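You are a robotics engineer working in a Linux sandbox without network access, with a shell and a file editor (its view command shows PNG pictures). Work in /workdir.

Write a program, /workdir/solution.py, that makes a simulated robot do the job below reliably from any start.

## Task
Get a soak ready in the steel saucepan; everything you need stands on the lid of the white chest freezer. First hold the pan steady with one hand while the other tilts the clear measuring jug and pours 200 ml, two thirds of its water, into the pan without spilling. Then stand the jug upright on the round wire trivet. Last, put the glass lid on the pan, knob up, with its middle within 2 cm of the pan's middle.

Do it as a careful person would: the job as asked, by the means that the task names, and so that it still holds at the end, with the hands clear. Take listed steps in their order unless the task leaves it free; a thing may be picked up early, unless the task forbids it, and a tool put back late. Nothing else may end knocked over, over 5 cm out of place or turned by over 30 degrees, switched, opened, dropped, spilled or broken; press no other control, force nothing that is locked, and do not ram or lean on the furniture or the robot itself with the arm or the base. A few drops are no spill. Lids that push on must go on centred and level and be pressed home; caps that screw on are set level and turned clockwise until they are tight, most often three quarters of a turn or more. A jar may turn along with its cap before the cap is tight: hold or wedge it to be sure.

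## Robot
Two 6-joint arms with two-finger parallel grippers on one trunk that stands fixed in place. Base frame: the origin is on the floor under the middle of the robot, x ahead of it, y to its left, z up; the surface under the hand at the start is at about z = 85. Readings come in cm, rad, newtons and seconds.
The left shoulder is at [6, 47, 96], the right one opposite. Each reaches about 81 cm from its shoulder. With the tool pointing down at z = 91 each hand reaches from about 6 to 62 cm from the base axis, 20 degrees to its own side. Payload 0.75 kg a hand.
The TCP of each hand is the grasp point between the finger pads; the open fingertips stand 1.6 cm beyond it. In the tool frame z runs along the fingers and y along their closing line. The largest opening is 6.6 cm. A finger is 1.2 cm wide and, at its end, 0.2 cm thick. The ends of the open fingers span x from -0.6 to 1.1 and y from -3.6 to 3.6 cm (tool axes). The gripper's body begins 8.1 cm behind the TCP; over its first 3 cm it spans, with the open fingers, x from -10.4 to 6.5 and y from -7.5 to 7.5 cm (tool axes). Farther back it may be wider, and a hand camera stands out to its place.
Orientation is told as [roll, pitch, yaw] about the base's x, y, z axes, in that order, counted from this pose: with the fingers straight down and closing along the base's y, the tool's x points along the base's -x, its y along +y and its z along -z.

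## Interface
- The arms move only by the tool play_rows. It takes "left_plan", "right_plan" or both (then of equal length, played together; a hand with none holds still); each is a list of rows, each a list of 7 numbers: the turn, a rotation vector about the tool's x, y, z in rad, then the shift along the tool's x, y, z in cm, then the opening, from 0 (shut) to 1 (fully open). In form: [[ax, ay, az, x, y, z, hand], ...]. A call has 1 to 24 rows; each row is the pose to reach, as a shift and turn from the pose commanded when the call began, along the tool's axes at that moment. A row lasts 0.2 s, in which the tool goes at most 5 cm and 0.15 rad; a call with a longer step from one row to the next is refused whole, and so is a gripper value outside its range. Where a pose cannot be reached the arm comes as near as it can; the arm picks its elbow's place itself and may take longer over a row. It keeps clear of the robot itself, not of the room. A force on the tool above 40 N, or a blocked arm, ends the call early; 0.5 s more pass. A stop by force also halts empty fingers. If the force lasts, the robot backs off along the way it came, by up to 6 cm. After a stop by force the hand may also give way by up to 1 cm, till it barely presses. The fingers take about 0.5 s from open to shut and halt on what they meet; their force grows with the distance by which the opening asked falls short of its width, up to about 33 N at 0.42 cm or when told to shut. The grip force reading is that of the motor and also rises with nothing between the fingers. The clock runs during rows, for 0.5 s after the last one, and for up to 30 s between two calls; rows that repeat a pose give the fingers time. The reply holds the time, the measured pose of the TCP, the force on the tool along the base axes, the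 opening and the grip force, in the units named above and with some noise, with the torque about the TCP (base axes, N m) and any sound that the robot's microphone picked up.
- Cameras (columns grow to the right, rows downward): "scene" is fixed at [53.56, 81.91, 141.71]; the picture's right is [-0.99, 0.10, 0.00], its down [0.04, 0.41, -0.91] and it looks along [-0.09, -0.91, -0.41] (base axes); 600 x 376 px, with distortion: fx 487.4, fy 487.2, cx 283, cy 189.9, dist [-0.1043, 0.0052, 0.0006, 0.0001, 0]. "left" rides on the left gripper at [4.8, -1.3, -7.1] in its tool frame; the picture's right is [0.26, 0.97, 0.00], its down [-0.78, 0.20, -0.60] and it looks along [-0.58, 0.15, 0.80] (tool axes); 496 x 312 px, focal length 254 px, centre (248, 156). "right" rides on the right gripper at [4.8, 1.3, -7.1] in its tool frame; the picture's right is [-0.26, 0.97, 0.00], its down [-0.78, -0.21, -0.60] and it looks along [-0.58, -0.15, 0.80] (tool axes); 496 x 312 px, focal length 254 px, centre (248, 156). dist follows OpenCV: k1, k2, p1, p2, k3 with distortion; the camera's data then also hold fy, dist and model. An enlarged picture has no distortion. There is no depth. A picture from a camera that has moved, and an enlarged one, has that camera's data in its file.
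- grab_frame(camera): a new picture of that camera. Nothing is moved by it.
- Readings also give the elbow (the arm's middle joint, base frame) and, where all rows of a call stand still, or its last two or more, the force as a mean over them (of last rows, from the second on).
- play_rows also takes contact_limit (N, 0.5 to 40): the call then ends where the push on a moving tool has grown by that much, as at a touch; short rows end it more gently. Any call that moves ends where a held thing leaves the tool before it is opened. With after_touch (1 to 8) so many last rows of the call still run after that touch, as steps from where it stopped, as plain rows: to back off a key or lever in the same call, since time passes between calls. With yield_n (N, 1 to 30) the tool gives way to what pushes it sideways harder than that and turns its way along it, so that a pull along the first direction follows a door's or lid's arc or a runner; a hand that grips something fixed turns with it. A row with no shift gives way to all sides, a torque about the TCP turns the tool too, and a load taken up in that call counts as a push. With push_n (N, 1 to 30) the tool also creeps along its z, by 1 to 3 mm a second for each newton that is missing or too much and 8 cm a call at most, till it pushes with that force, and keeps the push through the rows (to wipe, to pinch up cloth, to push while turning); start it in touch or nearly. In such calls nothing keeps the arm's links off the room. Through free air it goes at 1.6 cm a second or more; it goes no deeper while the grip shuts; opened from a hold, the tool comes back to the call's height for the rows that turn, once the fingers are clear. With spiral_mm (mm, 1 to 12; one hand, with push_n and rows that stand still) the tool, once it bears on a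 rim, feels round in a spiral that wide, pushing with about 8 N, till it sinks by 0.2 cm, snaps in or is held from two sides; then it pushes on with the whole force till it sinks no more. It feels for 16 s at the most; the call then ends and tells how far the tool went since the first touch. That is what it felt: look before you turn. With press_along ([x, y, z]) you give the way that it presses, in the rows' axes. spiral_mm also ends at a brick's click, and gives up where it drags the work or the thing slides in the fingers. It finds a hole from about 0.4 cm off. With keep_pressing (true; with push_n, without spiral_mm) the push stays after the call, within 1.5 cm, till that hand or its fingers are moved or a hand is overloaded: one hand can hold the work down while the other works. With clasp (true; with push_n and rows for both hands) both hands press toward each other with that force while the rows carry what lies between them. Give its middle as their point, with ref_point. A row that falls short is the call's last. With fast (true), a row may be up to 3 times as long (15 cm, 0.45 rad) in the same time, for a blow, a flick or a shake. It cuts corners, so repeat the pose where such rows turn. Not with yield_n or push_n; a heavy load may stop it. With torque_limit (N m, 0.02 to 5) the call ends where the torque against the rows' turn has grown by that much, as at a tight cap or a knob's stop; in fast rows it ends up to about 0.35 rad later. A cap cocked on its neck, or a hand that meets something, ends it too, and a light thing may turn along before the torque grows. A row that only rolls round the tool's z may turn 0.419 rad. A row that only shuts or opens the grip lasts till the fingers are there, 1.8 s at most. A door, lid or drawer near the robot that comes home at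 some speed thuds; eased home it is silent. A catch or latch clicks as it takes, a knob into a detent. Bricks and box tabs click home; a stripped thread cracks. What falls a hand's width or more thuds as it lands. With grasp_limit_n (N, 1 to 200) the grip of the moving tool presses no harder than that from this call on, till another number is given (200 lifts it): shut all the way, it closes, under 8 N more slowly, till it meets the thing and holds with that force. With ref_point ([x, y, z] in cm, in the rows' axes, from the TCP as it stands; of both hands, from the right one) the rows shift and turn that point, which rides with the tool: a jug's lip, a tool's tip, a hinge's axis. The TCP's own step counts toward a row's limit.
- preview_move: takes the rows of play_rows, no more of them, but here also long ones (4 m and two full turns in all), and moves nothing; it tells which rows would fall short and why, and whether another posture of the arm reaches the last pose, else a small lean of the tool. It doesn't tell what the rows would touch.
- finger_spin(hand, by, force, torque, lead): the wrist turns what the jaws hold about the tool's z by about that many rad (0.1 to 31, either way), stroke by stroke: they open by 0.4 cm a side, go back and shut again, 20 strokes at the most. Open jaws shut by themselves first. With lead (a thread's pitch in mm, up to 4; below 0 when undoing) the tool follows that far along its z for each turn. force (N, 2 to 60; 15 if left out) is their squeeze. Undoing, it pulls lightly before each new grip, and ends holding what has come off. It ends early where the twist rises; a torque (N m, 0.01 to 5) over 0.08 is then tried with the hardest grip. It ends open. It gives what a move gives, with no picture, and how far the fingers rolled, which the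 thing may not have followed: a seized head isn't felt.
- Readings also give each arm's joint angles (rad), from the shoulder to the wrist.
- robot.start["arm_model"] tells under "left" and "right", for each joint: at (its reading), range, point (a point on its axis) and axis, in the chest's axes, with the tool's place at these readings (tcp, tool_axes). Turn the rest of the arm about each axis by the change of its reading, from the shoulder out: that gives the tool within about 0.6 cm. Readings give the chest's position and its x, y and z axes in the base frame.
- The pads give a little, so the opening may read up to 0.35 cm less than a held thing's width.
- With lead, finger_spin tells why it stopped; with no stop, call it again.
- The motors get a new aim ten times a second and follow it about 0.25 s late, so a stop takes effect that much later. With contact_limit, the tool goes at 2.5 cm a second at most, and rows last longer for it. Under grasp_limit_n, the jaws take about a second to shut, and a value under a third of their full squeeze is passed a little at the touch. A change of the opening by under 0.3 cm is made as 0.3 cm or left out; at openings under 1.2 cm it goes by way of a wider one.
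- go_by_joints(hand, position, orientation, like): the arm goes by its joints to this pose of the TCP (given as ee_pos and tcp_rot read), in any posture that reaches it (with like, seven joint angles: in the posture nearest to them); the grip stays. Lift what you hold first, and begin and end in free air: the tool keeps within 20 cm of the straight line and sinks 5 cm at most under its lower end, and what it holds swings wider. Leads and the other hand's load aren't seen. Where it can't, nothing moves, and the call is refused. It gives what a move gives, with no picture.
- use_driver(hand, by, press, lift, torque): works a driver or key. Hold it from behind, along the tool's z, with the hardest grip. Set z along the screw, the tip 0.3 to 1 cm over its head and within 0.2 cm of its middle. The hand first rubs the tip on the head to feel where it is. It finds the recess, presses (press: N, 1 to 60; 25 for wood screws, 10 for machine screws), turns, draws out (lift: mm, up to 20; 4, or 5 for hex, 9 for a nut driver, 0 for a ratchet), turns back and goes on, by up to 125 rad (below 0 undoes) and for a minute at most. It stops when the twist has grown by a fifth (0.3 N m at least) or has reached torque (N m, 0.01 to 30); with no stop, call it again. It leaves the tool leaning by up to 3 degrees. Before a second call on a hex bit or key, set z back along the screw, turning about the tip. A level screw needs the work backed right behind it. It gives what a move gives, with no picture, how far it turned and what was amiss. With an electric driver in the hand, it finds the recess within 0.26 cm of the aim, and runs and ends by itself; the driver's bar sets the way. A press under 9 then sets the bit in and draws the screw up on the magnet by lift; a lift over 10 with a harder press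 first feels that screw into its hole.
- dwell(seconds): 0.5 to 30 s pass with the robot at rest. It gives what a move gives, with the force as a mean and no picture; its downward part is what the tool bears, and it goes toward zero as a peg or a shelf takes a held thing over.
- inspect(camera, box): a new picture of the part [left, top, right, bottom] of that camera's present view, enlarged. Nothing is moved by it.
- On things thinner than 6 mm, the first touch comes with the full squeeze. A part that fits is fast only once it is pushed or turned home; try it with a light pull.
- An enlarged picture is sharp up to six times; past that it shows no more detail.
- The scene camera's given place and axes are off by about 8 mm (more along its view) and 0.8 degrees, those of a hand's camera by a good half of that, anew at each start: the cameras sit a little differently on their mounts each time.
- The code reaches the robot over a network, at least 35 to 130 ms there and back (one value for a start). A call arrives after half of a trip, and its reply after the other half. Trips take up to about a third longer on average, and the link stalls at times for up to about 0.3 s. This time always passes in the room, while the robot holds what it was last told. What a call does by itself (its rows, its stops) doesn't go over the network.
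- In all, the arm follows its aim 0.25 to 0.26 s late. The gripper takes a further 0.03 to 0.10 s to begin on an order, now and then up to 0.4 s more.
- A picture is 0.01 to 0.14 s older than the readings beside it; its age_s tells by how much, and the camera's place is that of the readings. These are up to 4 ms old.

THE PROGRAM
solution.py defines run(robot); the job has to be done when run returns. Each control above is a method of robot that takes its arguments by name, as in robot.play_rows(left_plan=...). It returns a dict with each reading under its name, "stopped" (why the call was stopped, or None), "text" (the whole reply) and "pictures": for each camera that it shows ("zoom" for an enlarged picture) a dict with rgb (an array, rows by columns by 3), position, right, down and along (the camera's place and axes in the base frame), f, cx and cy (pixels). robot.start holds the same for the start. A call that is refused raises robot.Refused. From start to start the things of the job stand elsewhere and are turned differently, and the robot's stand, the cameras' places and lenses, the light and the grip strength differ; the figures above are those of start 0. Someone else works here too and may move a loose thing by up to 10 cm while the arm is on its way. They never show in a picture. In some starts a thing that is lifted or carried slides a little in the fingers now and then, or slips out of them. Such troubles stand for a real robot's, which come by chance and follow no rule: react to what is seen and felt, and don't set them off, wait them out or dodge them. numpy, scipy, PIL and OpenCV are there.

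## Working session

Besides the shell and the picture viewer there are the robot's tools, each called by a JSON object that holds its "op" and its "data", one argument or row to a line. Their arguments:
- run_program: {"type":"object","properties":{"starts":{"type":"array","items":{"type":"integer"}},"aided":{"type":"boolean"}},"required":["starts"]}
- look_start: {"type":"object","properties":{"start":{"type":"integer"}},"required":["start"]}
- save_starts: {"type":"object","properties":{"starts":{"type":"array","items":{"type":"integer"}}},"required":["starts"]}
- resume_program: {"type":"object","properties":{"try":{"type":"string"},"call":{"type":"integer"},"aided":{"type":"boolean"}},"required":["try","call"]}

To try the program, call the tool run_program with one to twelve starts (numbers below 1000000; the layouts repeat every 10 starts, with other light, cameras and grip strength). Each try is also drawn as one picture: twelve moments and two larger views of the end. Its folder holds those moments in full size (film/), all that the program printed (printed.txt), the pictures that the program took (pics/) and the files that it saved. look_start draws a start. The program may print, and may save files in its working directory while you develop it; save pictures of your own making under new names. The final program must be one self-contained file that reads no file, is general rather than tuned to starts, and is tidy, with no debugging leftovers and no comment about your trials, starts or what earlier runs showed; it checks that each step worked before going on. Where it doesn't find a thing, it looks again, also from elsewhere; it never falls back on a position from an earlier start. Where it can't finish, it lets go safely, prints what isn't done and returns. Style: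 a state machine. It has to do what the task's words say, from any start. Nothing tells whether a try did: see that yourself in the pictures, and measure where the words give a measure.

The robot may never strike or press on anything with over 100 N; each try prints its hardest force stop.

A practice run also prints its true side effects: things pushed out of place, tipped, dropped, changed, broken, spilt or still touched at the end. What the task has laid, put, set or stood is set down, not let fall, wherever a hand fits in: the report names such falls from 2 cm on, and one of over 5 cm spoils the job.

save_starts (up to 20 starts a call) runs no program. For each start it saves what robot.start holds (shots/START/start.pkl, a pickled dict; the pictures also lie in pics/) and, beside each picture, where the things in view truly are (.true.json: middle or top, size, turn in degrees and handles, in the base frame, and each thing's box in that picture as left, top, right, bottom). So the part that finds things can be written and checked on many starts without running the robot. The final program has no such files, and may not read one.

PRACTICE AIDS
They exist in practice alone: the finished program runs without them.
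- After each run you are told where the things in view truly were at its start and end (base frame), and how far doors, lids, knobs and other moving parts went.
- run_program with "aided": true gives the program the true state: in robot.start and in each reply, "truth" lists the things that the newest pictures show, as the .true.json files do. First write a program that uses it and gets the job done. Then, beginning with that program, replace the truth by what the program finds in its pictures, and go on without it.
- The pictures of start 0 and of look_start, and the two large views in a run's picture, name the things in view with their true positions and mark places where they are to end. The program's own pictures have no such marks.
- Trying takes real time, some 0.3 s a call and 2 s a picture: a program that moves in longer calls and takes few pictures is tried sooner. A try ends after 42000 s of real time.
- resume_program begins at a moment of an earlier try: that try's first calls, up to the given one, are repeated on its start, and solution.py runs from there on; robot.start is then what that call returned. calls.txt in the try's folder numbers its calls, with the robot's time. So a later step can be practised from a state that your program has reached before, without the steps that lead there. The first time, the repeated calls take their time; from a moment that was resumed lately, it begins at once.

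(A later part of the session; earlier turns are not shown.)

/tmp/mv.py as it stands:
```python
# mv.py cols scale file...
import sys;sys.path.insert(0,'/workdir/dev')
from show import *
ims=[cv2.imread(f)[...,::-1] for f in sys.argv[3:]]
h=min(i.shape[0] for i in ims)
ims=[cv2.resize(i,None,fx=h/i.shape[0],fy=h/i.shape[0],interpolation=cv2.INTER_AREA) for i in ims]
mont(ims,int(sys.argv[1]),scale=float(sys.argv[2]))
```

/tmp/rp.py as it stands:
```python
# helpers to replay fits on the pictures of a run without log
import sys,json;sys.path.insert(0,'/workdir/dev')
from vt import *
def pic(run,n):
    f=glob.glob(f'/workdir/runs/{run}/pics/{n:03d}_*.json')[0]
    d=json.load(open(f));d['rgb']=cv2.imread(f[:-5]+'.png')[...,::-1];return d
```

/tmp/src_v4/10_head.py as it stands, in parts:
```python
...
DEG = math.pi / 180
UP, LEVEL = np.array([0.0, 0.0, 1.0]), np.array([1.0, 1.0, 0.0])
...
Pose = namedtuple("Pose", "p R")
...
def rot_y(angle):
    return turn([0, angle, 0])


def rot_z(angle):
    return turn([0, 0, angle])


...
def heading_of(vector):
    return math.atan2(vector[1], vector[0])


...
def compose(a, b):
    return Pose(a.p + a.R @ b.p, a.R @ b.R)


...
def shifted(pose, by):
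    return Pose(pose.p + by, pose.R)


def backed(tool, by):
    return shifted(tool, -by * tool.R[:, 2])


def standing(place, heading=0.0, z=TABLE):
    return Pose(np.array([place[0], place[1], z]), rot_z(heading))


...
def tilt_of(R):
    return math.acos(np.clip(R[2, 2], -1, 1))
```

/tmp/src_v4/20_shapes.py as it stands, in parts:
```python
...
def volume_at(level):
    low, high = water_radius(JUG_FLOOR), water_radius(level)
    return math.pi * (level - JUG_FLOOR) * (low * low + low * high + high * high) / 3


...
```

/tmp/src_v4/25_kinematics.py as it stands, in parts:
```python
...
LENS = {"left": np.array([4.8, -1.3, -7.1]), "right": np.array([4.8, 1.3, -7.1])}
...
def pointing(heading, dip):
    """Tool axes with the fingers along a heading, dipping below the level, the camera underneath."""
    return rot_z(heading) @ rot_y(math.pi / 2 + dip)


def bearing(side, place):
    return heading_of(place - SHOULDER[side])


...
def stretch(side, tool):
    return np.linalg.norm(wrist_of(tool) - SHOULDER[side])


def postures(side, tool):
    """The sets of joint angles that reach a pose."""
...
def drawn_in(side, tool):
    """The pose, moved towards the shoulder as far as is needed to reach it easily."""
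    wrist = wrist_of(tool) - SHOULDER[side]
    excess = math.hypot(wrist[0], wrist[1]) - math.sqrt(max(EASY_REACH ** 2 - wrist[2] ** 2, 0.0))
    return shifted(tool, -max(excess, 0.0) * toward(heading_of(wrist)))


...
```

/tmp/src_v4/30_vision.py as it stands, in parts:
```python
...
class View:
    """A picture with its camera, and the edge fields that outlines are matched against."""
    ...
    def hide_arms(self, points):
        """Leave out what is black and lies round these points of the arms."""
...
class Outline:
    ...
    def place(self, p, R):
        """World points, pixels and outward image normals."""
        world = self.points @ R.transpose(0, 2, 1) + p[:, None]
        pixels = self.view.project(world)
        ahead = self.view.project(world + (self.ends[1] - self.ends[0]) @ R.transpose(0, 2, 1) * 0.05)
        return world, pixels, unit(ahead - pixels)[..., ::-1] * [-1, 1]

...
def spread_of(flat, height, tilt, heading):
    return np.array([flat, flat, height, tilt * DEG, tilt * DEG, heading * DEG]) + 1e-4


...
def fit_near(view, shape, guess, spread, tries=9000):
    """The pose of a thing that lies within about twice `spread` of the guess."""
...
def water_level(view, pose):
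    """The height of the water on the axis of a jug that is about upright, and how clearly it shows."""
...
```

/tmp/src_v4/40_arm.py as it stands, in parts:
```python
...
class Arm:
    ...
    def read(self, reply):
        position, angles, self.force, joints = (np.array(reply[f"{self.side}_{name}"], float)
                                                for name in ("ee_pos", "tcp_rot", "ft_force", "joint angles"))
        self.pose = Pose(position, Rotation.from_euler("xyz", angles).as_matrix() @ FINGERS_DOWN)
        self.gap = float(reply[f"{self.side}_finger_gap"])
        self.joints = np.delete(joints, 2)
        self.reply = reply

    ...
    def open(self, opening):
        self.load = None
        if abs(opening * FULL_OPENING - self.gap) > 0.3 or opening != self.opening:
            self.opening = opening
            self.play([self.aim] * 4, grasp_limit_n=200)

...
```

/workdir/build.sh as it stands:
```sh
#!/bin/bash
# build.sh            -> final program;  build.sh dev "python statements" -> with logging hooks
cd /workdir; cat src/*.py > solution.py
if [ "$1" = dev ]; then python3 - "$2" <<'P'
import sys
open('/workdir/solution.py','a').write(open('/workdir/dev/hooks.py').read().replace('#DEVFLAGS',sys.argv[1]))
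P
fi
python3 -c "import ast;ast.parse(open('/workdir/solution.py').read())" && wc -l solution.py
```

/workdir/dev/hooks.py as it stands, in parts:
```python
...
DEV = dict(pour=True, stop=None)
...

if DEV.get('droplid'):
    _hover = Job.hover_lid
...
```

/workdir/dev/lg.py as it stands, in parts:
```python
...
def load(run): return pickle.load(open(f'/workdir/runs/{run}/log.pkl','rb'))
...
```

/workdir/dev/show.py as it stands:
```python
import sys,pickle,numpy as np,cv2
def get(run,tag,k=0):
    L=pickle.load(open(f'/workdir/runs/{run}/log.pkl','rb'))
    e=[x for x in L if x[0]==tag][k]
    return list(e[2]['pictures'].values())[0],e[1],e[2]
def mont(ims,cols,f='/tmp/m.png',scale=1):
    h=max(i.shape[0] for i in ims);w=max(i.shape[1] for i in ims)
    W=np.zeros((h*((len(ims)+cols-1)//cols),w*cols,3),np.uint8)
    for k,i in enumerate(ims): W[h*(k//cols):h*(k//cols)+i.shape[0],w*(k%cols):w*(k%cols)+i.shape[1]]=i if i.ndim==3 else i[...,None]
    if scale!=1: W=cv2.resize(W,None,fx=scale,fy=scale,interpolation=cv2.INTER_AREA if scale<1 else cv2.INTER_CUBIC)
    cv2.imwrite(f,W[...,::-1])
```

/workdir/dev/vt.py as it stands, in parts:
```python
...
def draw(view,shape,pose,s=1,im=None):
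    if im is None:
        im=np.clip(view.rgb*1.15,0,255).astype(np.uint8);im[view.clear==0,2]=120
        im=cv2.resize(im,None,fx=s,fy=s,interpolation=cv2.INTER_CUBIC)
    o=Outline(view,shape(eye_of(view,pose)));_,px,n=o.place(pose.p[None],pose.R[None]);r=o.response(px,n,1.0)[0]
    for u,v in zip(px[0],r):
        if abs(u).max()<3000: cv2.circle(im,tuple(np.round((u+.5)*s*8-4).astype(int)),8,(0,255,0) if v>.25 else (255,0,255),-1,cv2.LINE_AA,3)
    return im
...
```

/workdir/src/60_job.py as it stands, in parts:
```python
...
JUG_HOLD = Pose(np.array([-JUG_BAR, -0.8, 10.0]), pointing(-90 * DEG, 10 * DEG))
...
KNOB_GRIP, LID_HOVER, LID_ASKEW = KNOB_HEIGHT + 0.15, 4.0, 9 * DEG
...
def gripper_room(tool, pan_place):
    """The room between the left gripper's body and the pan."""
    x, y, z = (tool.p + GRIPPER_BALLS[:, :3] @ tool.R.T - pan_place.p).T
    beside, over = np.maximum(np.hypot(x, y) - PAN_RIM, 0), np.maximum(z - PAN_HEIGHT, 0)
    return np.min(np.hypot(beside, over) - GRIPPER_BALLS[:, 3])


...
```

View /tmp/m.png

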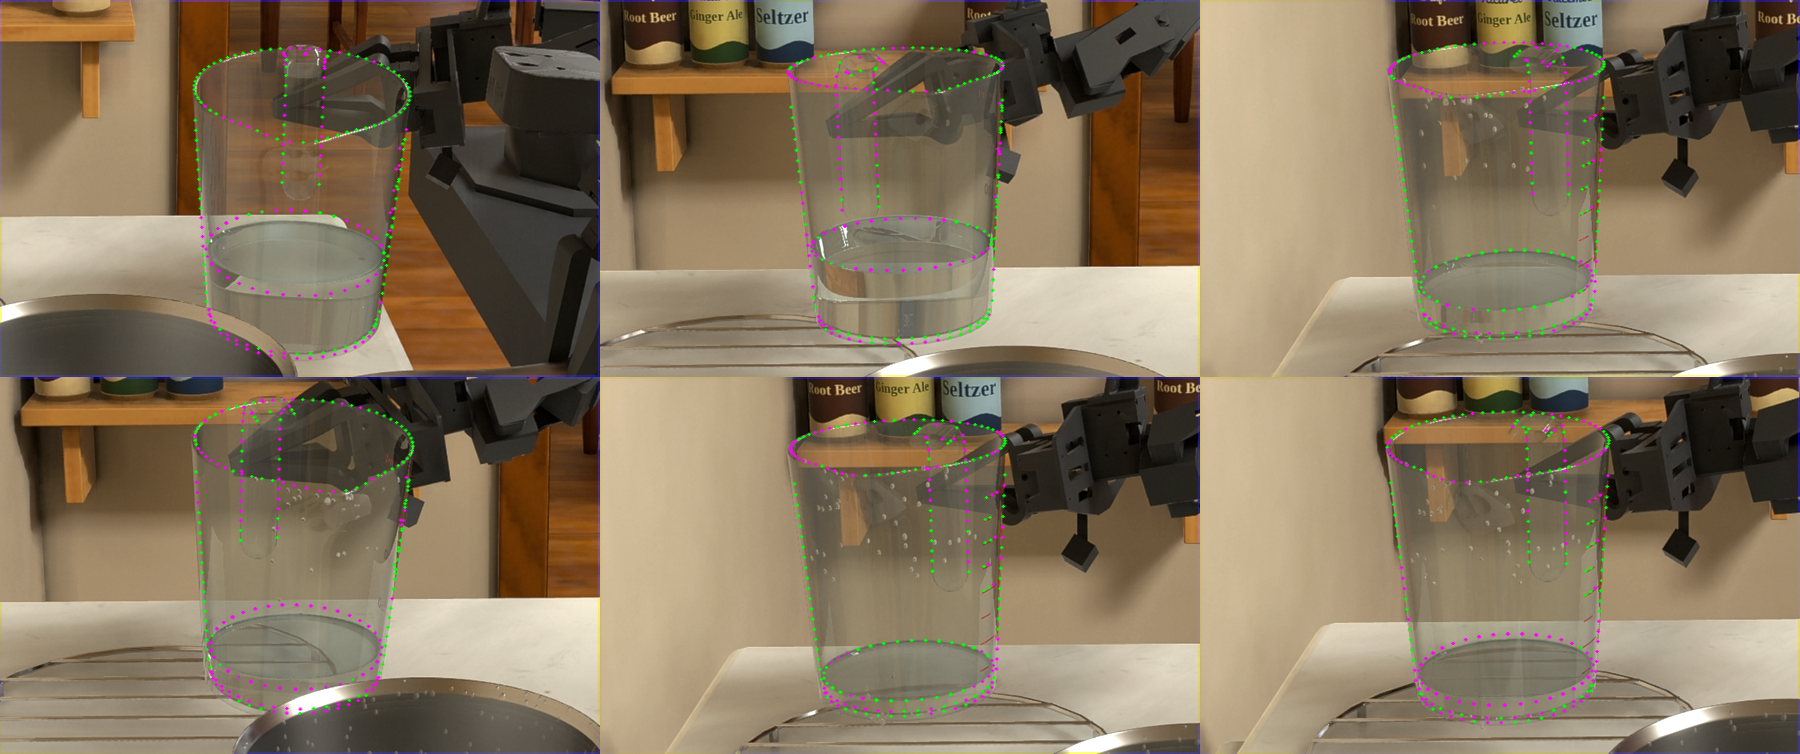

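```bash
cd /workdir; cat > /tmp/r404b.py <<'E'
exec(open('/tmp/rp.py').read())
run='026_start404'
ims=[]
for n,p0 in ((77,[64.78,-10.06,90.93]),(98,[64.6,-9.98,90.46])):
    v=View(pic(run,n))
    R=rot_z(81*DEG); g=Pose(np.array(p0),R)
    tcp=g.p+R@JUG_HOLD.p
    v.hide_arms(np.array([tcp+np.array([-a,0,0.17*a]) for a in range(0,24,4)]))
    d=v.axes[2]+v.axes[0]*(v.size[0]/2-v.centre[0])/v.focal[0]+v.axes[1]*(v.size[1]/2-v.centre[1])/v.focal[1]
    mid=v.eye+d*10.5*v.focal[0]/(v.size[1]/2)
    g=Pose(mid-R@[0,0,7.5],R)
    print('guess',g.p)
    for dy in (-4,-2,0,2):
      for dz in (-.5,0,.5):
        gg=shifted(g,d*-dy+dz*UP)
        f=fit_near(v,partial(jug,level=None),gg,spread_of(1.3,1.3,3,3))
        pitch=math.atan2(-f.R[2,0],f.R[2,2])/DEG
        lv,cl=water_level(v,f)
        print(n,dy,dz,f.p,f'pitch {pitch:.1f} score {f.score:.2f} seen {f.seen:.2f} water {volume_at(lv):.0f} {cl:.2f}')
    ims.append(draw(v,partial(jug,level=lv),f,1.5))
    for pit in range(-10,8,2):
        gg=Pose(g.p,R@rot_y(pit*DEG)); gg=Pose(mid-gg.R@[0,0,7.5],gg.R)
        f=fit_near(v,partial(jug,level=None),gg,spread_of(1.5,1.3,0.3,3))
        pitch=math.atan2(-f.R[2,0],f.R[2,2])/DEG
        lv,cl=water_level(v,f)
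        print('  fixed',pit,f.p,f'pitch {pitch:.1f} score {f.score:.2f} seen {f.seen:.2f} water {volume_at(lv):.0f} {cl:.2f}')
mont(ims,2,scale=1.0)
E
python3 /tmp/r404b.py
```

```text
guess [64.51 -7.38 91.46]
77 -4 -0.5 [64.86 -9.93 90.19] pitch -8.7 score 0.41 seen 0.87 water 154 0.76
77 -4 0 [64.86 -9.91 90.2 ] pitch -8.7 score 0.41 seen 0.87 water 154 0.76
77 -4 0.5 [64.86 -9.9  90.2 ] pitch -8.7 score 0.41 seen 0.87 water 154 0.76
77 -2 -0.5 [64.84 -9.68 90.25] pitch -8.8 score 0.41 seen 0.87 water 158 0.76
77 -2 0 [64.83 -9.67 90.26] pitch -8.8 score 0.41 seen 0.87 water 158 0.76
77 -2 0.5 [ 64.75 -10.12  90.95] pitch 0.8 score 0.41 seen 0.79 water 101 0.69
77 0 -0.5 [64.79 -9.39 90.34] pitch -8.8 score 0.40 seen 0.87 water 159 0.76
77 0 0 [64.79 -9.36 90.35] pitch -8.8 score 0.40 seen 0.87 water 159 0.76
77 0 0.5 [64.79 -9.32 90.36] pitch -8.8 score 0.40 seen 0.87 water 159 0.76
77 2 -0.5 [64.73 -8.89 90.46] pitch -8.8 score 0.38 seen 0.86 water 164 0.74
77 2 0 [64.66 -9.64 91.15] pitch 1.2 score 0.38 seen 0.79 water 101 0.69
77 2 0.5 [64.67 -9.69 91.13] pitch 1.1 score 0.39 seen 0.79 water 101 0.69
  fixed -10 [65.   -9.16 90.4 ] pitch -9.9 score 0.40 seen 0.83 water 159 0.73
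  fixed -8 [64.96 -9.17 90.6 ] pitch -8.0 score 0.37 seen 0.83 water 145 0.75
  fixed -6 [64.84 -8.84 90.92] pitch -6.1 score 0.37 seen 0.82 water 133 0.75
  fixed -4 [64.93 -9.84 90.68] pitch -3.8 score 0.38 seen 0.83 water 124 0.78
  fixed -2 [ 64.89 -10.2   90.68] pitch -2.0 score 0.38 seen 0.82 water 116 0.76
  fixed 0 [ 64.8  -10.25  90.82] pitch 0.1 score 0.42 seen 0.80 water 107 0.71
  fixed 2 [64.72 -9.97 91.11] pitch 1.7 score 0.38 seen 0.79 water 95 0.69
  fixed 4 [64.6  -9.38 92.83] pitch 3.8 score 0.36 seen 0.77 water 195 0.13
  fixed 6 [64.52 -9.03 93.21] pitch 5.9 score 0.31 seen 0.77 water 178 0.14
guess [64.45 -7.54 90.98]
98 -4 -0.5 [ 64.74 -11.11  89.69] pitch -2.5 score 0.45 seen 0.88 water 69 0.65
98 -4 0 [ 64.73 -11.08  89.7 ] pitch -2.5 score 0.45 seen 0.88 water 69 0.65
98 -4 0.5 [ 64.73 -11.05  89.71] pitch -2.5 score 0.46 seen 0.88 water 69 0.65
98 -2 -0.5 [ 64.65 -10.7   89.8 ] pitch -2.6 score 0.46 seen 0.88 water 72 0.66
98 -2 0 [ 64.65 -10.69  89.8 ] pitch -2.6 score 0.46 seen 0.88 water 72 0.66
98 -2 0.5 [ 64.65 -10.67  89.81] pitch -2.6 score 0.46 seen 0.88 water 73 0.66
98 0 -0.5 [ 64.58 -10.33  89.9 ] pitch -2.6 score 0.46 seen 0.87 water 76 0.65
98 0 0 [ 64.58 -10.3   89.9 ] pitch -2.6 score 0.46 seen 0.87 water 76 0.65
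98 0 0.5 [ 64.57 -10.19  90.3 ] pitch 0.1 score 0.46 seen 0.79 water 51 0.65
98 2 -0.5 [64.64 -9.85 90.44] pitch -0.5 score 0.47 seen 0.78 water 49 0.71
98 2 0 [ 64.53 -10.08  89.97] pitch -2.7 score 0.46 seen 0.87 water 78 0.65
98 2 0.5 [64.53 -9.95 90.37] pitch -0.0 score 0.46 seen 0.79 water 54 0.66
  fixed -10 [64.85 -9.41 90.31] pitch -10.1 score 0.32 seen 0.85 water 67 0.60
  fixed -8 [ 64.92 -10.23  89.5 ] pitch -7.6 score 0.34 seen 0.92 water 104 0.65
  fixed -6 [ 64.86 -10.08  89.84] pitch -5.7 score 0.39 seen 0.88 water 84 0.67
  fixed -4 [64.67 -9.29 91.15] pitch -4.0 score 0.43 seen 0.74 water 18 0.61
  fixed -2 [ 64.87 -11.11  89.74] pitch -2.2 score 0.40 seen 0.88 water 64 0.69
  fixed 0 [ 64.67 -10.32  90.29] pitch -0.0 score 0.47 seen 0.78 water 48 0.69
  fixed 2 [ 64.71 -10.82  90.21] pitch 1.8 score 0.41 seen 0.79 water 41 0.65
  fixed 4 [ 64.77 -11.38  90.06] pitch 3.8 score 0.37 seen 0.80 water 38 0.62
  fixed 6 [ 64.48 -10.07  91.59] pitch 5.8 score 0.32 seen 0.79 water 23 0.14
```

View /tmp/m.png

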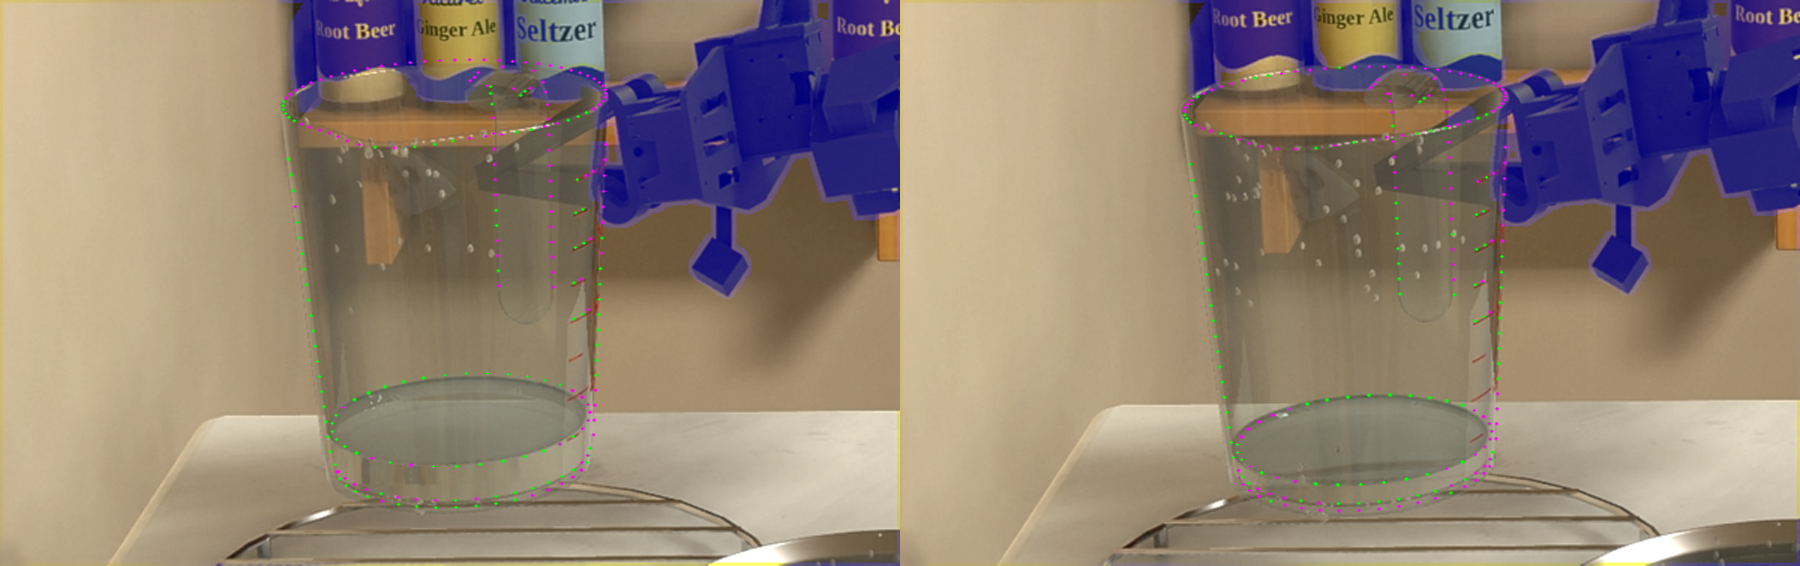

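```bash
cd /workdir; for s in 400 401 402 403 404 405 406 407 408 409; do echo "== $s: $(grep -E 'Poured|holds' runs/026_start$s/printed.txt | tr '\n' ' ' | sed 's/by the water left in the jug//g')"; python3 -c "
import json;d=json.load(open('runs/026_start$s/pics/000_scene.json'));print('   cam',d['position'],d['along'])"; done; ls runs/026_start40*/pics/*zoom.png | awk -F/ '{a[$2]=$0} END{for(k in a) print a[k]}' | sort > /tmp/last.txt; python3 /tmp/mv.py 4 0.8 $(cat /tmp/last.txt)
```

```text
== 400: Poured 188 ml, . The jug on the trivet holds 108 of its 298 ml. 
   cam [61.54, -84.86, 140.64] [-0.1989, 0.8966, -0.3958]
== 401: Poured 208 ml, . The jug on the trivet holds 89 of its 296 ml. 
   cam [34.52, 90.06, 141.04] [0.1767, -0.9065, -0.3835]
== 402: Poured 196 ml, . The jug on the trivet holds 105 of its 301 ml. 
   cam [44.54, 93.9, 127.04] [0.0191, -0.9737, -0.227]
== 403: Poured 185 ml, . Poured 206 ml, . The jug on the trivet holds 95 of its 299 ml. 
   cam [29.69, -85.72, 131.61] [0.1219, 0.9394, -0.3204]
== 404: Poured 142 ml, . Poured 226 ml, . The jug on the trivet holds 69 of its 299 ml. 
   cam [49.14, 86.87, 128.48] [-0.001, -0.965, -0.2624]
== 405: Poured 179 ml, . Poured 205 ml, . The jug on the trivet holds 93 of its 298 ml. 
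   cam [48.94, 88.75, 126.11] [-0.021, -0.9715, -0.236]
== 406: Poured 193 ml, . 
   cam [32.85, 85.79, 122.16] [0.2292, -0.9589, -0.1672]
== 407: Poured 188 ml, . The jug on the trivet holds 110 of its 298 ml. 
   cam [51.8, -102.99, 127.82] [-0.094, 0.9697, -0.2256]
== 408: Poured 196 ml, . The jug on the trivet holds 105 of its 300 ml. 
   cam [23.96, 95.78, 124.38] [0.3132, -0.9302, -0.1913]
== 409: Poured 208 ml, . The jug on the trivet holds 93 of its 301 ml. 
   cam [55.94, 85.83, 140.96] [-0.1238, -0.9106, -0.3943]
```

View /tmp/m.png

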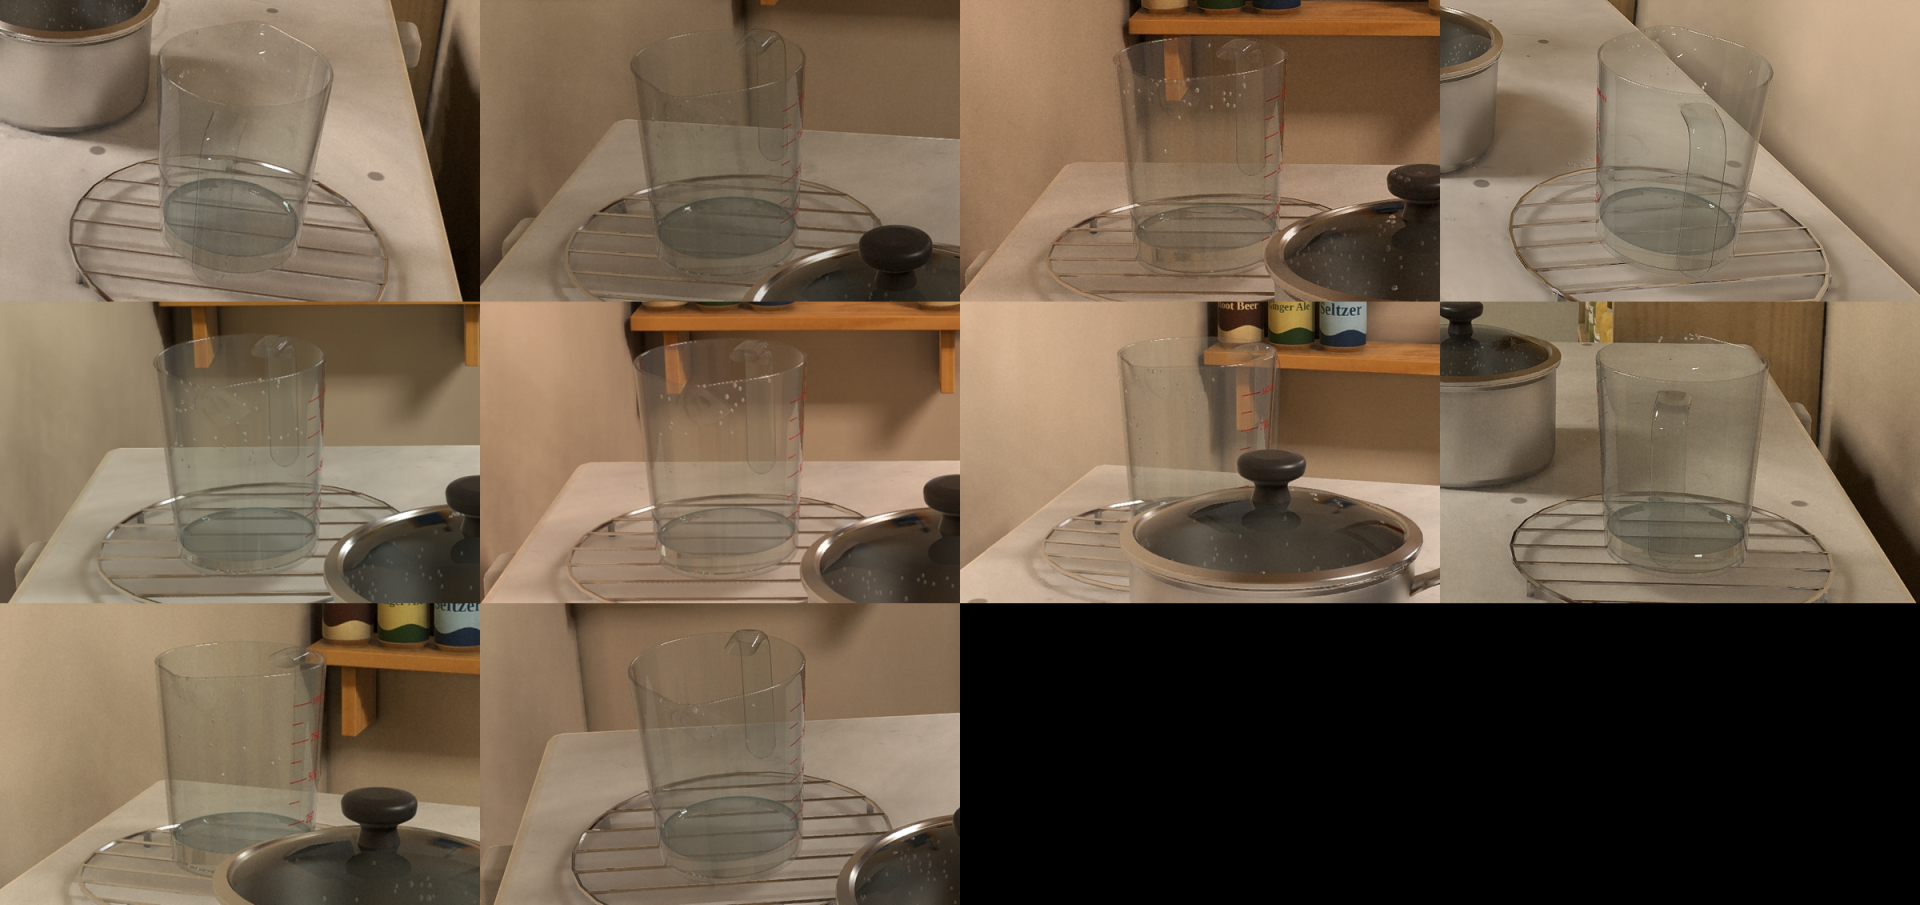

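```bash
cd /workdir; cat > /tmp/ss.py <<'E'
import sys;sys.path.insert(0,'/workdir/dev')
from vt import *
for f in sorted(sum([glob.glob(f'/workdir/runs/{r}/log.pkl') for r in sys.argv[1:]],[])):
    L=pickle.load(open(f,'rb'));out=[];fit=None
    for e in L:
        if not isinstance(e,dict): break
        if e['kind']=='fit': fit=e
        if e['kind']=='sight':
            b,a=Pose(*e['before']),Pose(*e['after'])
            if tilt_of(b.R)>20*DEG: continue
            pit=lambda R: math.atan2(-R[2,0],R[2,2])/DEG
            rol=lambda R: math.asin(R[2,1])/DEG
            t=e['truth'].get('measuring jug',{}).get('tilt')
            out.append(f"{e['state'][:4]} {pit(a.R)-pit(b.R):+.1f},{rol(a.R)-rol(b.R):+.1f} [{tilt_of(a.R)/DEG:.1f}|{t}] {fit['result']['score']:.2f}"+('' if e['ok'] else '!'))
    print(f.split('/')[-2][:3],f.split('start')[-1][:3],' ; '.join(out))
E
python3 /tmp/ss.py '02[0-5]*'
```

```text
021 118 TAKE +0.0,+0.0 [1.3|3] 0.45! ; POUR +0.0,+0.0 [1.9|0] 0.54! ; MEAS +0.0,+0.0 [0.6|2] 0.60! ; MEAS +1.4,-1.7 [2.9|3] 0.61 ; PLAC +0.0,+0.0 [1.9|2] 0.62!
021 120 TAKE +3.3,-1.1 [4.2|3] 0.56 ; POUR -0.1,+0.2 [3.4|4] 0.48 ; MEAS +1.8,-1.3 [3.0|2] 0.62 ; PLAC -0.1,+0.0 [0.6|1] 0.62
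021 121 TAKE +4.3,-1.3 [4.8|4] 0.62 ; POUR +2.5,+1.6 [1.1|1] 0.58 ; MEAS +2.0,-2.6 [4.0|3] 0.51 ; PLAC +0.0,+0.1 [0.2|1] 0.60
021 124 TAKE +4.1,-1.0 [4.6|4] 0.48 ; POUR -0.1,+2.8 [4.7|4] 0.50 ; MEAS +2.3,-0.3 [3.1|2] 0.59 ; PLAC -0.2,-0.3 [0.5|1] 0.58
021 126 TAKE +5.9,-0.5 [6.7|7] 0.50 ; POUR +1.0,+0.8 [1.5|1] 0.42 ; MEAS +0.1,+1.3 [1.0|1] 0.41 ; PLAC +0.7,-0.2 [1.0|1] 0.45
022 130 
022 134 
023 132 TAKE +4.6,-1.3 [5.5|5] 0.58 ; POUR +2.3,+0.8 [1.8|4] 0.59 ; MEAS +0.8,-1.4 [1.6|1] 0.51 ; POUR -1.0,-0.1 [1.5|2] 0.45 ; MEAS +1.8,-0.5 [2.2|3] 0.48
023 137 TAKE +2.0,-1.5 [3.1|4] 0.48 ; POUR +2.1,+0.5 [1.3|1] 0.47 ; MEAS +0.6,-0.7 [1.3|1] 0.48 ; POUR +0.6,-0.2 [1.4|1] 0.44 ; MEAS -0.1,-1.2 [2.0|2] 0.49 ; TAKE +3.1,-2.0 [4.3|4] 0.47 ; PLAC -3.9,+0.2 [3.9|0] 0.38
025 310 TAKE +2.4,-0.6 [2.9|3] 0.55 ; POUR +1.0,-0.9 [1.7|2] 0.56 ; MEAS +2.0,-2.6 [4.0|4] 0.50 ; PLAC -0.3,-0.4 [0.7|0] 0.58
025 311 TAKE +2.7,-1.3 [3.5|4] 0.46 ; POUR +2.7,+1.0 [0.7|1] 0.50 ; MEAS +0.4,-0.8 [1.7|2] 0.51 ; PLAC -0.1,-0.2 [0.2|0] 0.41
025 312 TAKE +2.8,+0.1 [3.8|4] 0.48 ; POUR -0.1,-0.1 [2.8|3] 0.52 ; MEAS +1.7,-0.7 [2.3|2] 0.55 ; PLAC -0.1,-0.3 [0.3|1] 0.60
025 313 TAKE +2.0,-2.3 [3.3|3] 0.65 ; POUR +2.2,+0.9 [0.9|1] 0.55 ; MEAS +0.4,+1.8 [0.3|1] 0.51 ; PLAC -0.0,+0.6 [1.3|1] 0.49
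025 314 TAKE +1.6,+6.4 [6.7|15] 0.37 ; POUR +10.3,-0.4 [8.0|8] 0.60 ; MEAS +1.5,+0.2 [1.4|1] 0.58 ; PLAC -0.2,-0.1 [0.6|1] 0.61
025 315 TAKE +2.8,-0.5 [3.5|4] 0.56 ; POUR +3.0,+0.9 [1.2|0] 0.42 ; MEAS +1.4,+1.5 [1.1|1] 0.47 ; PLAC +0.2,+0.3 [0.7|1] 0.49
025 316 TAKE +2.3,-1.9 [3.4|4] 0.51 ; POUR +1.0,+0.2 [1.2|2] 0.48 ; MEAS +0.6,+0.9 [0.4|2] 0.50 ; PLAC +0.3,-0.2 [1.0|2] 0.53
025 317 TAKE +4.3,-0.1 [5.0|5] 0.49 ; POUR +1.0,-0.3 [1.2|2] 0.35 ; MEAS +2.0,-0.8 [2.2|2] 0.55 ; PLAC -0.0,+0.4 [0.8|0] 0.59
025 318 TAKE +1.2,-1.5 [2.5|3] 0.47 ; POUR +1.1,+2.8 [3.7|4] 0.41 ; MEAS -0.2,+1.2 [0.5|2] 0.52 ; PLAC +0.3,-0.1 [1.0|2] 0.44
025 319 TAKE +0.7,-0.9 [2.8|4] 0.53 ; POUR -0.5,-0.6 [2.6|2] 0.49 ; MEAS +0.6,+2.1 [1.5|2] 0.55 ; PLAC +0.9,+0.0 [1.0|1] 0.53
025 323 TAKE +1.8,-2.6 [3.3|4] 0.56 ; POUR +2.3,+0.3 [0.3|2] 0.54 ; MEAS +1.3,+1.4 [1.1|2] 0.58 ; PLAC -0.8,+0.5 [1.0|2] 0.60
025 327 TAKE +0.3,-0.5 [1.2|4] 0.40 ; POUR +3.4,-0.8 [1.0|0] 0.51 ; MEAS +0.9,-0.2 [1.1|0] 0.51 ; PLAC -1.6,-0.6 [1.2|0] 0.49
```

```bash
cd /workdir; cat runs/026_start406/printed.txt; sed -n '95,175p' runs/026_start406/calls.txt | tr '\n' ';'; echo; cat /tmp/ff.py; for n in 141 143 146 148 150 152 155 157; do ls runs/026_start406/pics/${n}_* 2>/dev/null; done; ls runs/026_start406/pics | grep left.png
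```

```text
HOLD_PAN: the pan has been moved
Poured 193 ml, by the water left in the jug.
PLACE_LID: the left arm was stopped: stopped in row 13 (left hand): the force on the tool passed its limit at 40 N (the readings are from after the stop); the commanded pose is now the measured one
PLACE_LID: the left arm was stopped: stopped in row 6 (left hand): the force on the tool passed its limit at 40 N (the readings are from after the stop); the commanded pose is now the measured one
PLACE_LID: the left arm was stopped: stopped in row 6 (left hand): the force on the tool passed its limit at 40 N (the readings are from after the stop); the commanded pose is now the measured one
PLACE_LID: the left arm was stopped: stopped in row 7 (left hand): the force on the tool passed its limit at 40 N (the readings are from after the stop); the commanded pose is now the measured one
The lid is 0.9 cm from the pan's middle and leans by 6 degrees.
Done.
95 91.3 s play_rows;96 92.4 s dwell;97 92.5 s inspect;98 92.9 s inspect;99 93.2 s inspect;100 93.4 s inspect;101 93.7 s inspect;102 93.9 s inspect;103 95.0 s play_rows;104 95.1 s inspect;105 96.4 s play_rows;106 97.2 s play_rows;107 98.4 s play_rows;108 99.4 s play_rows;109 100.4 s play_rows;110 101.3 s play_rows;111 102.3 s play_rows;112 103.3 s play_rows;113 104.1 s play_rows;114 105.7 s play_rows;115 107.9 s play_rows;116 109.3 s play_rows;117 109.4 s inspect;118 109.6 s inspect;119 109.9 s inspect;120 110.1 s inspect;121 110.3 s inspect;122 110.5 s inspect;123 110.8 s inspect;124 111.0 s inspect;125 111.2 s inspect;126 111.5 s inspect;127 114.1 s go_by_joints;128 114.9 s play_rows;129 116.5 s play_rows;130 116.6 s grab_frame;131 117.0 s inspect;132 117.4 s inspect;133 117.9 s inspect;134 119.0 s play_rows;135 120.2 s go_by_joints;136 121.2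 s play_rows;137 121.3 s grab_frame;138 122.6 s play_rows;139 124.2 s go_by_joints;140 125.8 s play_rows;141 127.6 s play_rows;142 128.8 s play_rows;143 130.2 s go_by_joints;144 130.3 s inspect;145 130.6 s inspect;146 132.3 s go_by_joints;147 133.3 s play_rows;148 133.4 s grab_frame;149 134.9 s play_rows;150 137.0 s go_by_joints;151 138.8 s play_rows;152 139.6 s play_rows;153 139.7 s grab_frame;154 141.4 s play_rows;155 142.2 s play_rows;156 142.3 s grab_frame;157 142.8 s inspect;158 143.1 s inspect;159 143.4 s inspect;160 143.7 s inspect;161 144.0 s inspect;162 146.0 s play_rows;163 146.8 s play_rows;164 149.0 s play_rows;165 149.1 s inspect;166 150.8 s go_by_joints;167 150.9 s grab_frame;168 154.4 s play_rows;169 155.5 s dwell;170 157.1 s go_by_joints;171 158.2 s dwell;172 158.2 s inspect;173 160.0 s go_by_joints;174 160.1 s grab_frame;175 162.1 s play_rows;
import sys;sys.path.insert(0,'/workdir/dev')
from lg import *
A=[]
for run in sum((runs(p) for p in sys.argv[1:]),[]):
    best={}
    for e in load(run):
        if e['kind']=='call' and e['name'] in('play_rows','go_by_joints'):
            r=e['reply'];h=e['kw'].get('hand') or('left' if 'left_plan' in e['kw'] else 'right')
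            F=np.array(r[h+'_ft_force']);t=tool_of(r,h);q=np.delete(r[h+'_joint angles'],2)
            rad=unit(wrist_of(t)-SHOULDER[h])
            A.append([np.linalg.norm(F),stretch(h,t),abs(q[4]),F@rad])
            if A[-1][0]>best.get(h,(0,))[0]: best[h]=(A[-1][0],f"{h} {e['state']} n{e['n']} F{F} rad{F@rad:.0f} st{stretch(h,t):.1f} q5 {q[4]:.2f} z{t.p[2]:.0f}")
    print(run[-3:],' || '.join(b[1] for b in best.values()))
A=np.array(A)
for a,b in((0,45),(45,50),(50,53),(53,55),(55,56),(56,57),(57,61)):
    for c,d in((0,.45),(.45,.8),(.8,3)):
        m=(A[:,1]>a)&(A[:,1]<=b)&(A[:,2]>c)&(A[:,2]<=d)
        if m.sum(): print((a,b),(c,d),m.sum(),np.percentile(A[m,0],[50,95,100]),end=' | ')
    print()
runs/026_start406/pics/141_zoom.json
runs/026_start406/pics/141_zoom.png
runs/026_start406/pics/143_zoom.json
runs/026_start406/pics/143_zoom.png
runs/026_start406/pics/150_right.json
runs/026_start406/pics/150_right.png
runs/026_start406/pics/152_zoom.json
runs/026_start406/pics/152_zoom.png
000_left.png
001_left.png
036_left.png
042_left.png
045_left.png
056_left.png
062_left.png
065_left.png
170_left.png
176_left.png
180_left.png
```

```bash
cd /workdir; cat > /tmp/k.py <<'E'
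exec(open('/tmp/rp.py').read())
for n in (170,176,180):
    d=pic('026_start406',n);ax=np.array([d['right'],d['down'],d['along']]).T
    C=np.array([[0.26,0.97,0],[-0.78,0.20,-0.60],[-0.58,0.15,0.80]]).T
    R=ax@np.linalg.inv(C);U,S,V=np.linalg.svd(R);R=U@V
    t=Pose(np.array(d['position'])-R@LENS['left'],R)
    print(n,t.p,'dip',math.asin(-R[2,2])/DEG,'head',heading_of(R[:,2])/DEG,'bear',bearing('left',t.p)/DEG,'stretch',stretch('left',t))
E
python3 /tmp/k.py; cat dev/lg.py | head -40; python3 /tmp/ff.py '025*' '024*' '023*' | cut -c1-250
```

```text
170 [ 55.7   21.75 105.19] dip 65.5614214505209 head -29.28368939004444 bear -26.934835344272454 stretch 54.81606968359221
176 [64.64 22.31 94.55] dip 20.098784366434344 head -58.49355961248514 bear -22.835160292481326 stretch 49.901619821480615
180 [66.89 15.44 91.85] dip 20.172552082048586 head -58.64579185153807 bear -27.39847222651505 stretch 53.52143497199775
import sys;sys.path.insert(0,'/workdir/dev')
from vt import *
import base
def load(run): return pickle.load(open(f'/workdir/runs/{run}/log.pkl','rb'))
def runs(pat): return [f.split('/')[-2] for f in sorted(glob.glob(f'/workdir/runs/{pat}/log.pkl'))]
def tool_of(r,h): return Pose(np.array(r[h+'_ee_pos']),base.rpy(r[h+'_tcp_rot']))
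def tj(T):
    o=T['measuring jug'];c=np.array(o['centre']);h=np.array(o['handles'][0])-c;t=o['tilt']*DEG
    psi=np.arctan2(-h[1],-h[0]);e=np.arctan2(h[2],np.hypot(h[0],h[1]))-np.arctan2(.75,8.05)
    if t>35*DEG: psi=(o['yaw']+180)*DEG;e=t
    R=rot_z(psi)@rot_y(e);return Pose(c-R@[-1.35,0,7.25],R)
def tru(T,n): return tj(T) if n=='jug' else truth(T,n)
def pics(L):
    "yields (call entry, view with the mask used, fits made on it)"
    cur=None
    for e in L:
        if e['kind']=='call' and e['reply'].get('pictures'):
            if cur: yield cur
            cur=(e,[])
        elif e['kind']=='fit' and cur: cur[1].append(e)
    if cur: yield cur
def view_of(e,f=None):
    v=View(list(e['reply']['pictures'].values())[0])
    if f: v.eye=f['eye'].copy();v.clear=np.unpackbits(f['clear'])[:v.clear.size].reshape(v.clear.shape).astype(np.float32)
    return v
def res(f):
    r=f['result'];r=r[0] if isinstance(r,list) else r
    return Fit(**r) if isinstance(r,dict) else r
def trace(run,a=0,b=999,fits=True):
    for e in load(run):
        if e['kind']=='call':
            n=e['n'];T=e['truth']
            if not a<=n<=b: continue
            r=e['reply'];kw=e['kw']
            if 'clock' in r:
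                h=kw.get('hand') or('left' if 'left_plan' in kw else 'right');rows=kw.get(h+'_plan')
                print(n,e['state'],e['name'][:4],h[0],len(rows) if rows else '',r['clock'],np.array(r[h+'_ee_pos']),'gap',r[h+'_finger_gap'],'F',np.array(r[h+'_ft_force']),'q',np.delete(r[h+'_joint angles'],2),r['stopped'] or '')
            else: print(n,e['state'],e['name'],kw.get('camera'),{k.split()[-1][:3]:(o.get('centre'),o.get('yaw'),o.get('tilt')) for o in r.get('truth',[]) for k in [o['name']] if k in('measuring jug','saucepan lid')} if not fits else '')
        elif e['kind']=='fit' and a<=n<=b and fits:
            f=res(e);nm=e['shape'].replace('round_','').replace('_band','')
310 left PLACE_LID n118 F[ 29.9 -11.   -3.4] rad29 st56.7 q5 0.63 z102 || right CHECK_JUG n84 F[-18.9 -12.  -11.6] rad-25 st56.4 q5 1.36 z109
311 left TAKE_LID n108 F[-20.9   6.5   3.6] rad-22 st55.2 q5 0.36 z90 || right CHECK_JUG n84 F[-20.2 -12.6 -11.9] rad-26 st56.3 q5 1.36 z109
312 left TAKE_LID n93 F[-19.    8.5  -9.2] rad-22 st56.3 q5 1.47 z109 || right CHECK_JUG n82 F[-16.4  -8.2  -9.4] rad-20 st56.3 q5 1.47 z109
313 left PLACE_LID n169 F[ 23.2 -13.1  -3. ] rad24 st50.6 q5 0.69 z107 || right CHECK_JUG n137 F[-17.2  -8.2  -9.5] rad-21 st54.6 q5 1.31 z109
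314 left TAKE_LID n92 F[-19.1   8.9  -9.5] rad-23 st56.2 q5 1.48 z109 || right CHECK_JUG n84 F[-19.6 -13.8 -12.1] rad-27 st56.2 q5 1.36 z109
315 left TURN_JUG n32 F[-17.7  22.1  -6.5] rad-29 st56.6 q5 1.01 z97 || right TURN_JUG n49 F[16.5 22.8  9. ] rad29 st56.8 q5 1.55 z103
316 left TAKE_LID n98 F[-22.3  11.2 -11.9] rad-27 st56.3 q5 1.36 z109 || right CHECK_JUG n84 F[-16.   -6.9  -9.2] rad-20 st55.8 q5 1.45 z109
317 left TAKE_LID n124 F[-19.5   8.1   0.7] rad-21 st54.2 q5 0.51 z90 || right TURN_JUG n17 F[-18.3 -10.3 -12.2] rad-24 st56.4 q5 1.84 z109
318 left TAKE_LID n170 F[-20.8   2.5   4.7] rad-21 st54.8 q5 0.92 z89 || right CHECK_JUG n139 F[-21.1 -11.7 -13.2] rad-27 st56.3 q5 1.36 z109
319 left TAKE_LID n125 F[-22.5   9.5   0.4] rad-24 st55.1 q5 0.41 z90 || right CHECK_JUG n105 F[-18.4  -9.6 -10.7] rad-23 st55.1 q5 1.32 z109
323 left TAKE_LID n143 F[-25.7  14.   -0.2] rad-29 st55.6 q5 0.41 z90 || right CHECK_JUG n120 F[-18.8  -9.1 -11.2] rad-24 st56.4 q5 1.47 z109
327 left TAKE_LID n126 F[-21.2   7.8  -0.3] rad-22 st54.1 q5 0.48 z90 || right TURN_JUG n24 F[22.1 13.9  7.3] rad26 st56.5 q5 1.72 z104
132 left HOLD_PAN n20 F[-0.4 16.2 -9.3] rad-19 st51.5 q5 1.62 z109 || right TURN_JUG n149 F[-18.7  -8.6  -9.8] rad-23 st56.4 q5 1.44 z108
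137 left TAKE_LID n169 F[-21.6   9.7  -0.3] rad-23 st54.2 q5 0.50 z90 || right POUR n72 F[-10.3 -21.3  -7.6] rad-25 st54.2 q5 1.00 z112
(0, 45) (0, 0.45) 18 [13.37 17.94 18.25] | (0, 45) (0.45, 0.8) 167 [ 8.94 17.21 19.8 ] | (0, 45) (0.8, 3) 361 [ 8.54 17.   19.41] | 
(45, 50) (0, 0.45) 22 [ 7.53 17.45 21.59] | (45, 50) (0.45, 0.8) 135 [ 9.43 20.87 23.63] | (45, 50) (0.8, 3) 403 [ 9.91 20.56 25.02] | 
(50, 53) (0, 0.45) 7 [17.22 21.81 23.17] | (50, 53) (0.45, 0.8) 28 [20.02 24.46 26.81] | (50, 53) (0.8, 3) 123 [16.88 22.35 24.04] | 
(53, 55) (0, 0.45) 6 [20.   20.5  20.57] | (53, 55) (0.45, 0.8) 18 [20.49 24.81 25.3 ] | (53, 55) (0.8, 3) 92 [18.36 25.24 26.7 ] | 
(55, 56) (0, 0.45) 8 [22.36 27.57 29.27] | (55, 56) (0.8, 3) 64 [19.7  23.81 24.22] | 
(56, 57) (0, 0.45) 5 [11.61 18.76 20.43] | (56, 57) (0.45, 0.8) 16 [12.58 22.17 32.04] | (56, 57) (0.8, 3) 136 [14.73 26.92 29.55] | 
(57, 61) (0.45, 0.8) 2 [19.88 27.8  28.68] | (57, 61) (0.8, 3) 2 [13.99 18.67 19.19] | 
```

```bash
cd /workdir; python3 - <<'E'
s=open('dev/hooks.py').read()
s=s.replace("if DEV.get('droplid'):","""if DEV.get('hold'):
    def plan_knob_hold(place, pan_place, joints):
        heading = bearing("left", place.p) - heading_of(place.R[:, 0])
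        best = None
        for aside in range(0, -46, -5):
            hold = Pose(KNOB_GRIP * UP, pointing(heading + aside * DEG, DEV['hold'][0] * DEG))
            st = stretch('left', compose(place, hold))
            if best is None or abs(st - DEV['hold'][1]) < best[0]: best = abs(st - DEV['hold'][1]), hold, aside, st
        print('forced hold', best[2:])
        return best[1], 2.5

if DEV.get('droplid'):""")
open('dev/hooks.py','w').write(s)
E
python3 - <<'E'
exec(open('/tmp/rp.py').read())
d=pic('026_start406',180);ax=np.array([d['right'],d['down'],d['along']]).T
C=np.array([[0.26,0.97,0],[-0.78,0.20,-0.60],[-0.58,0.15,0.80]]).T
R=ax@np.linalg.inv(C);U,S,V=np.linalg.svd(R);R=U@V
t=Pose(np.array(d['position'])-R@LENS['left'],R)
h=backed(t,-6);print(h.p,stretch('left',h),postures('left',h))
up=drawn_in('left',shifted(h,(104.9-h.p[2])*UP))
for a in np.linspace(0,1,8):
    q=Pose(h.p+a*(up.p-h.p),R);print(q.p,round(stretch('left',q),2),postures('left',q)[0],round(gripper_room(q,standing([47,12])),1))
E
./build.sh dev "DEV.update(lid_only=1,hold=(20,57.5))"
```

```text
[69.82 10.63 89.78] 57.78017852721026 [array([ 0.36,  1.06,  0.81,  1.38,  0.63, -1.59]), array([ 0.36,  1.06,  0.81, -1.76, -0.63,  1.55])]
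[69.82 10.63 89.78] 57.78 [ 0.36  1.06  0.81  1.38  0.63 -1.59] 2.8
[69.35 10.81 91.94] 57.34 [ 0.36  1.    0.85  1.36  0.63 -1.57] 2.4
[68.88 10.98 94.1 ] 56.99 [ 0.36  0.94  0.89  1.33  0.64 -1.53] 2.7
[68.41 11.16 96.26] 56.72 [ 0.36  0.89  0.91  1.3   0.64 -1.49] 3.8
[67.94 11.34 98.42] 56.53 [ 0.36  0.85  0.93  1.26  0.65 -1.44] 5.4
[ 67.47  11.52 100.58] 56.43 [ 0.36  0.8   0.94  1.22  0.66 -1.39] 6.6
[ 66.99  11.69 102.74] 56.42 [ 0.36  0.76  0.94  1.17  0.68 -1.33] 7.6
[ 66.52  11.87 104.9 ] 56.5 [ 0.36  0.73  0.93  1.12  0.7  -1.27] 9.0
1704 solution.py
```

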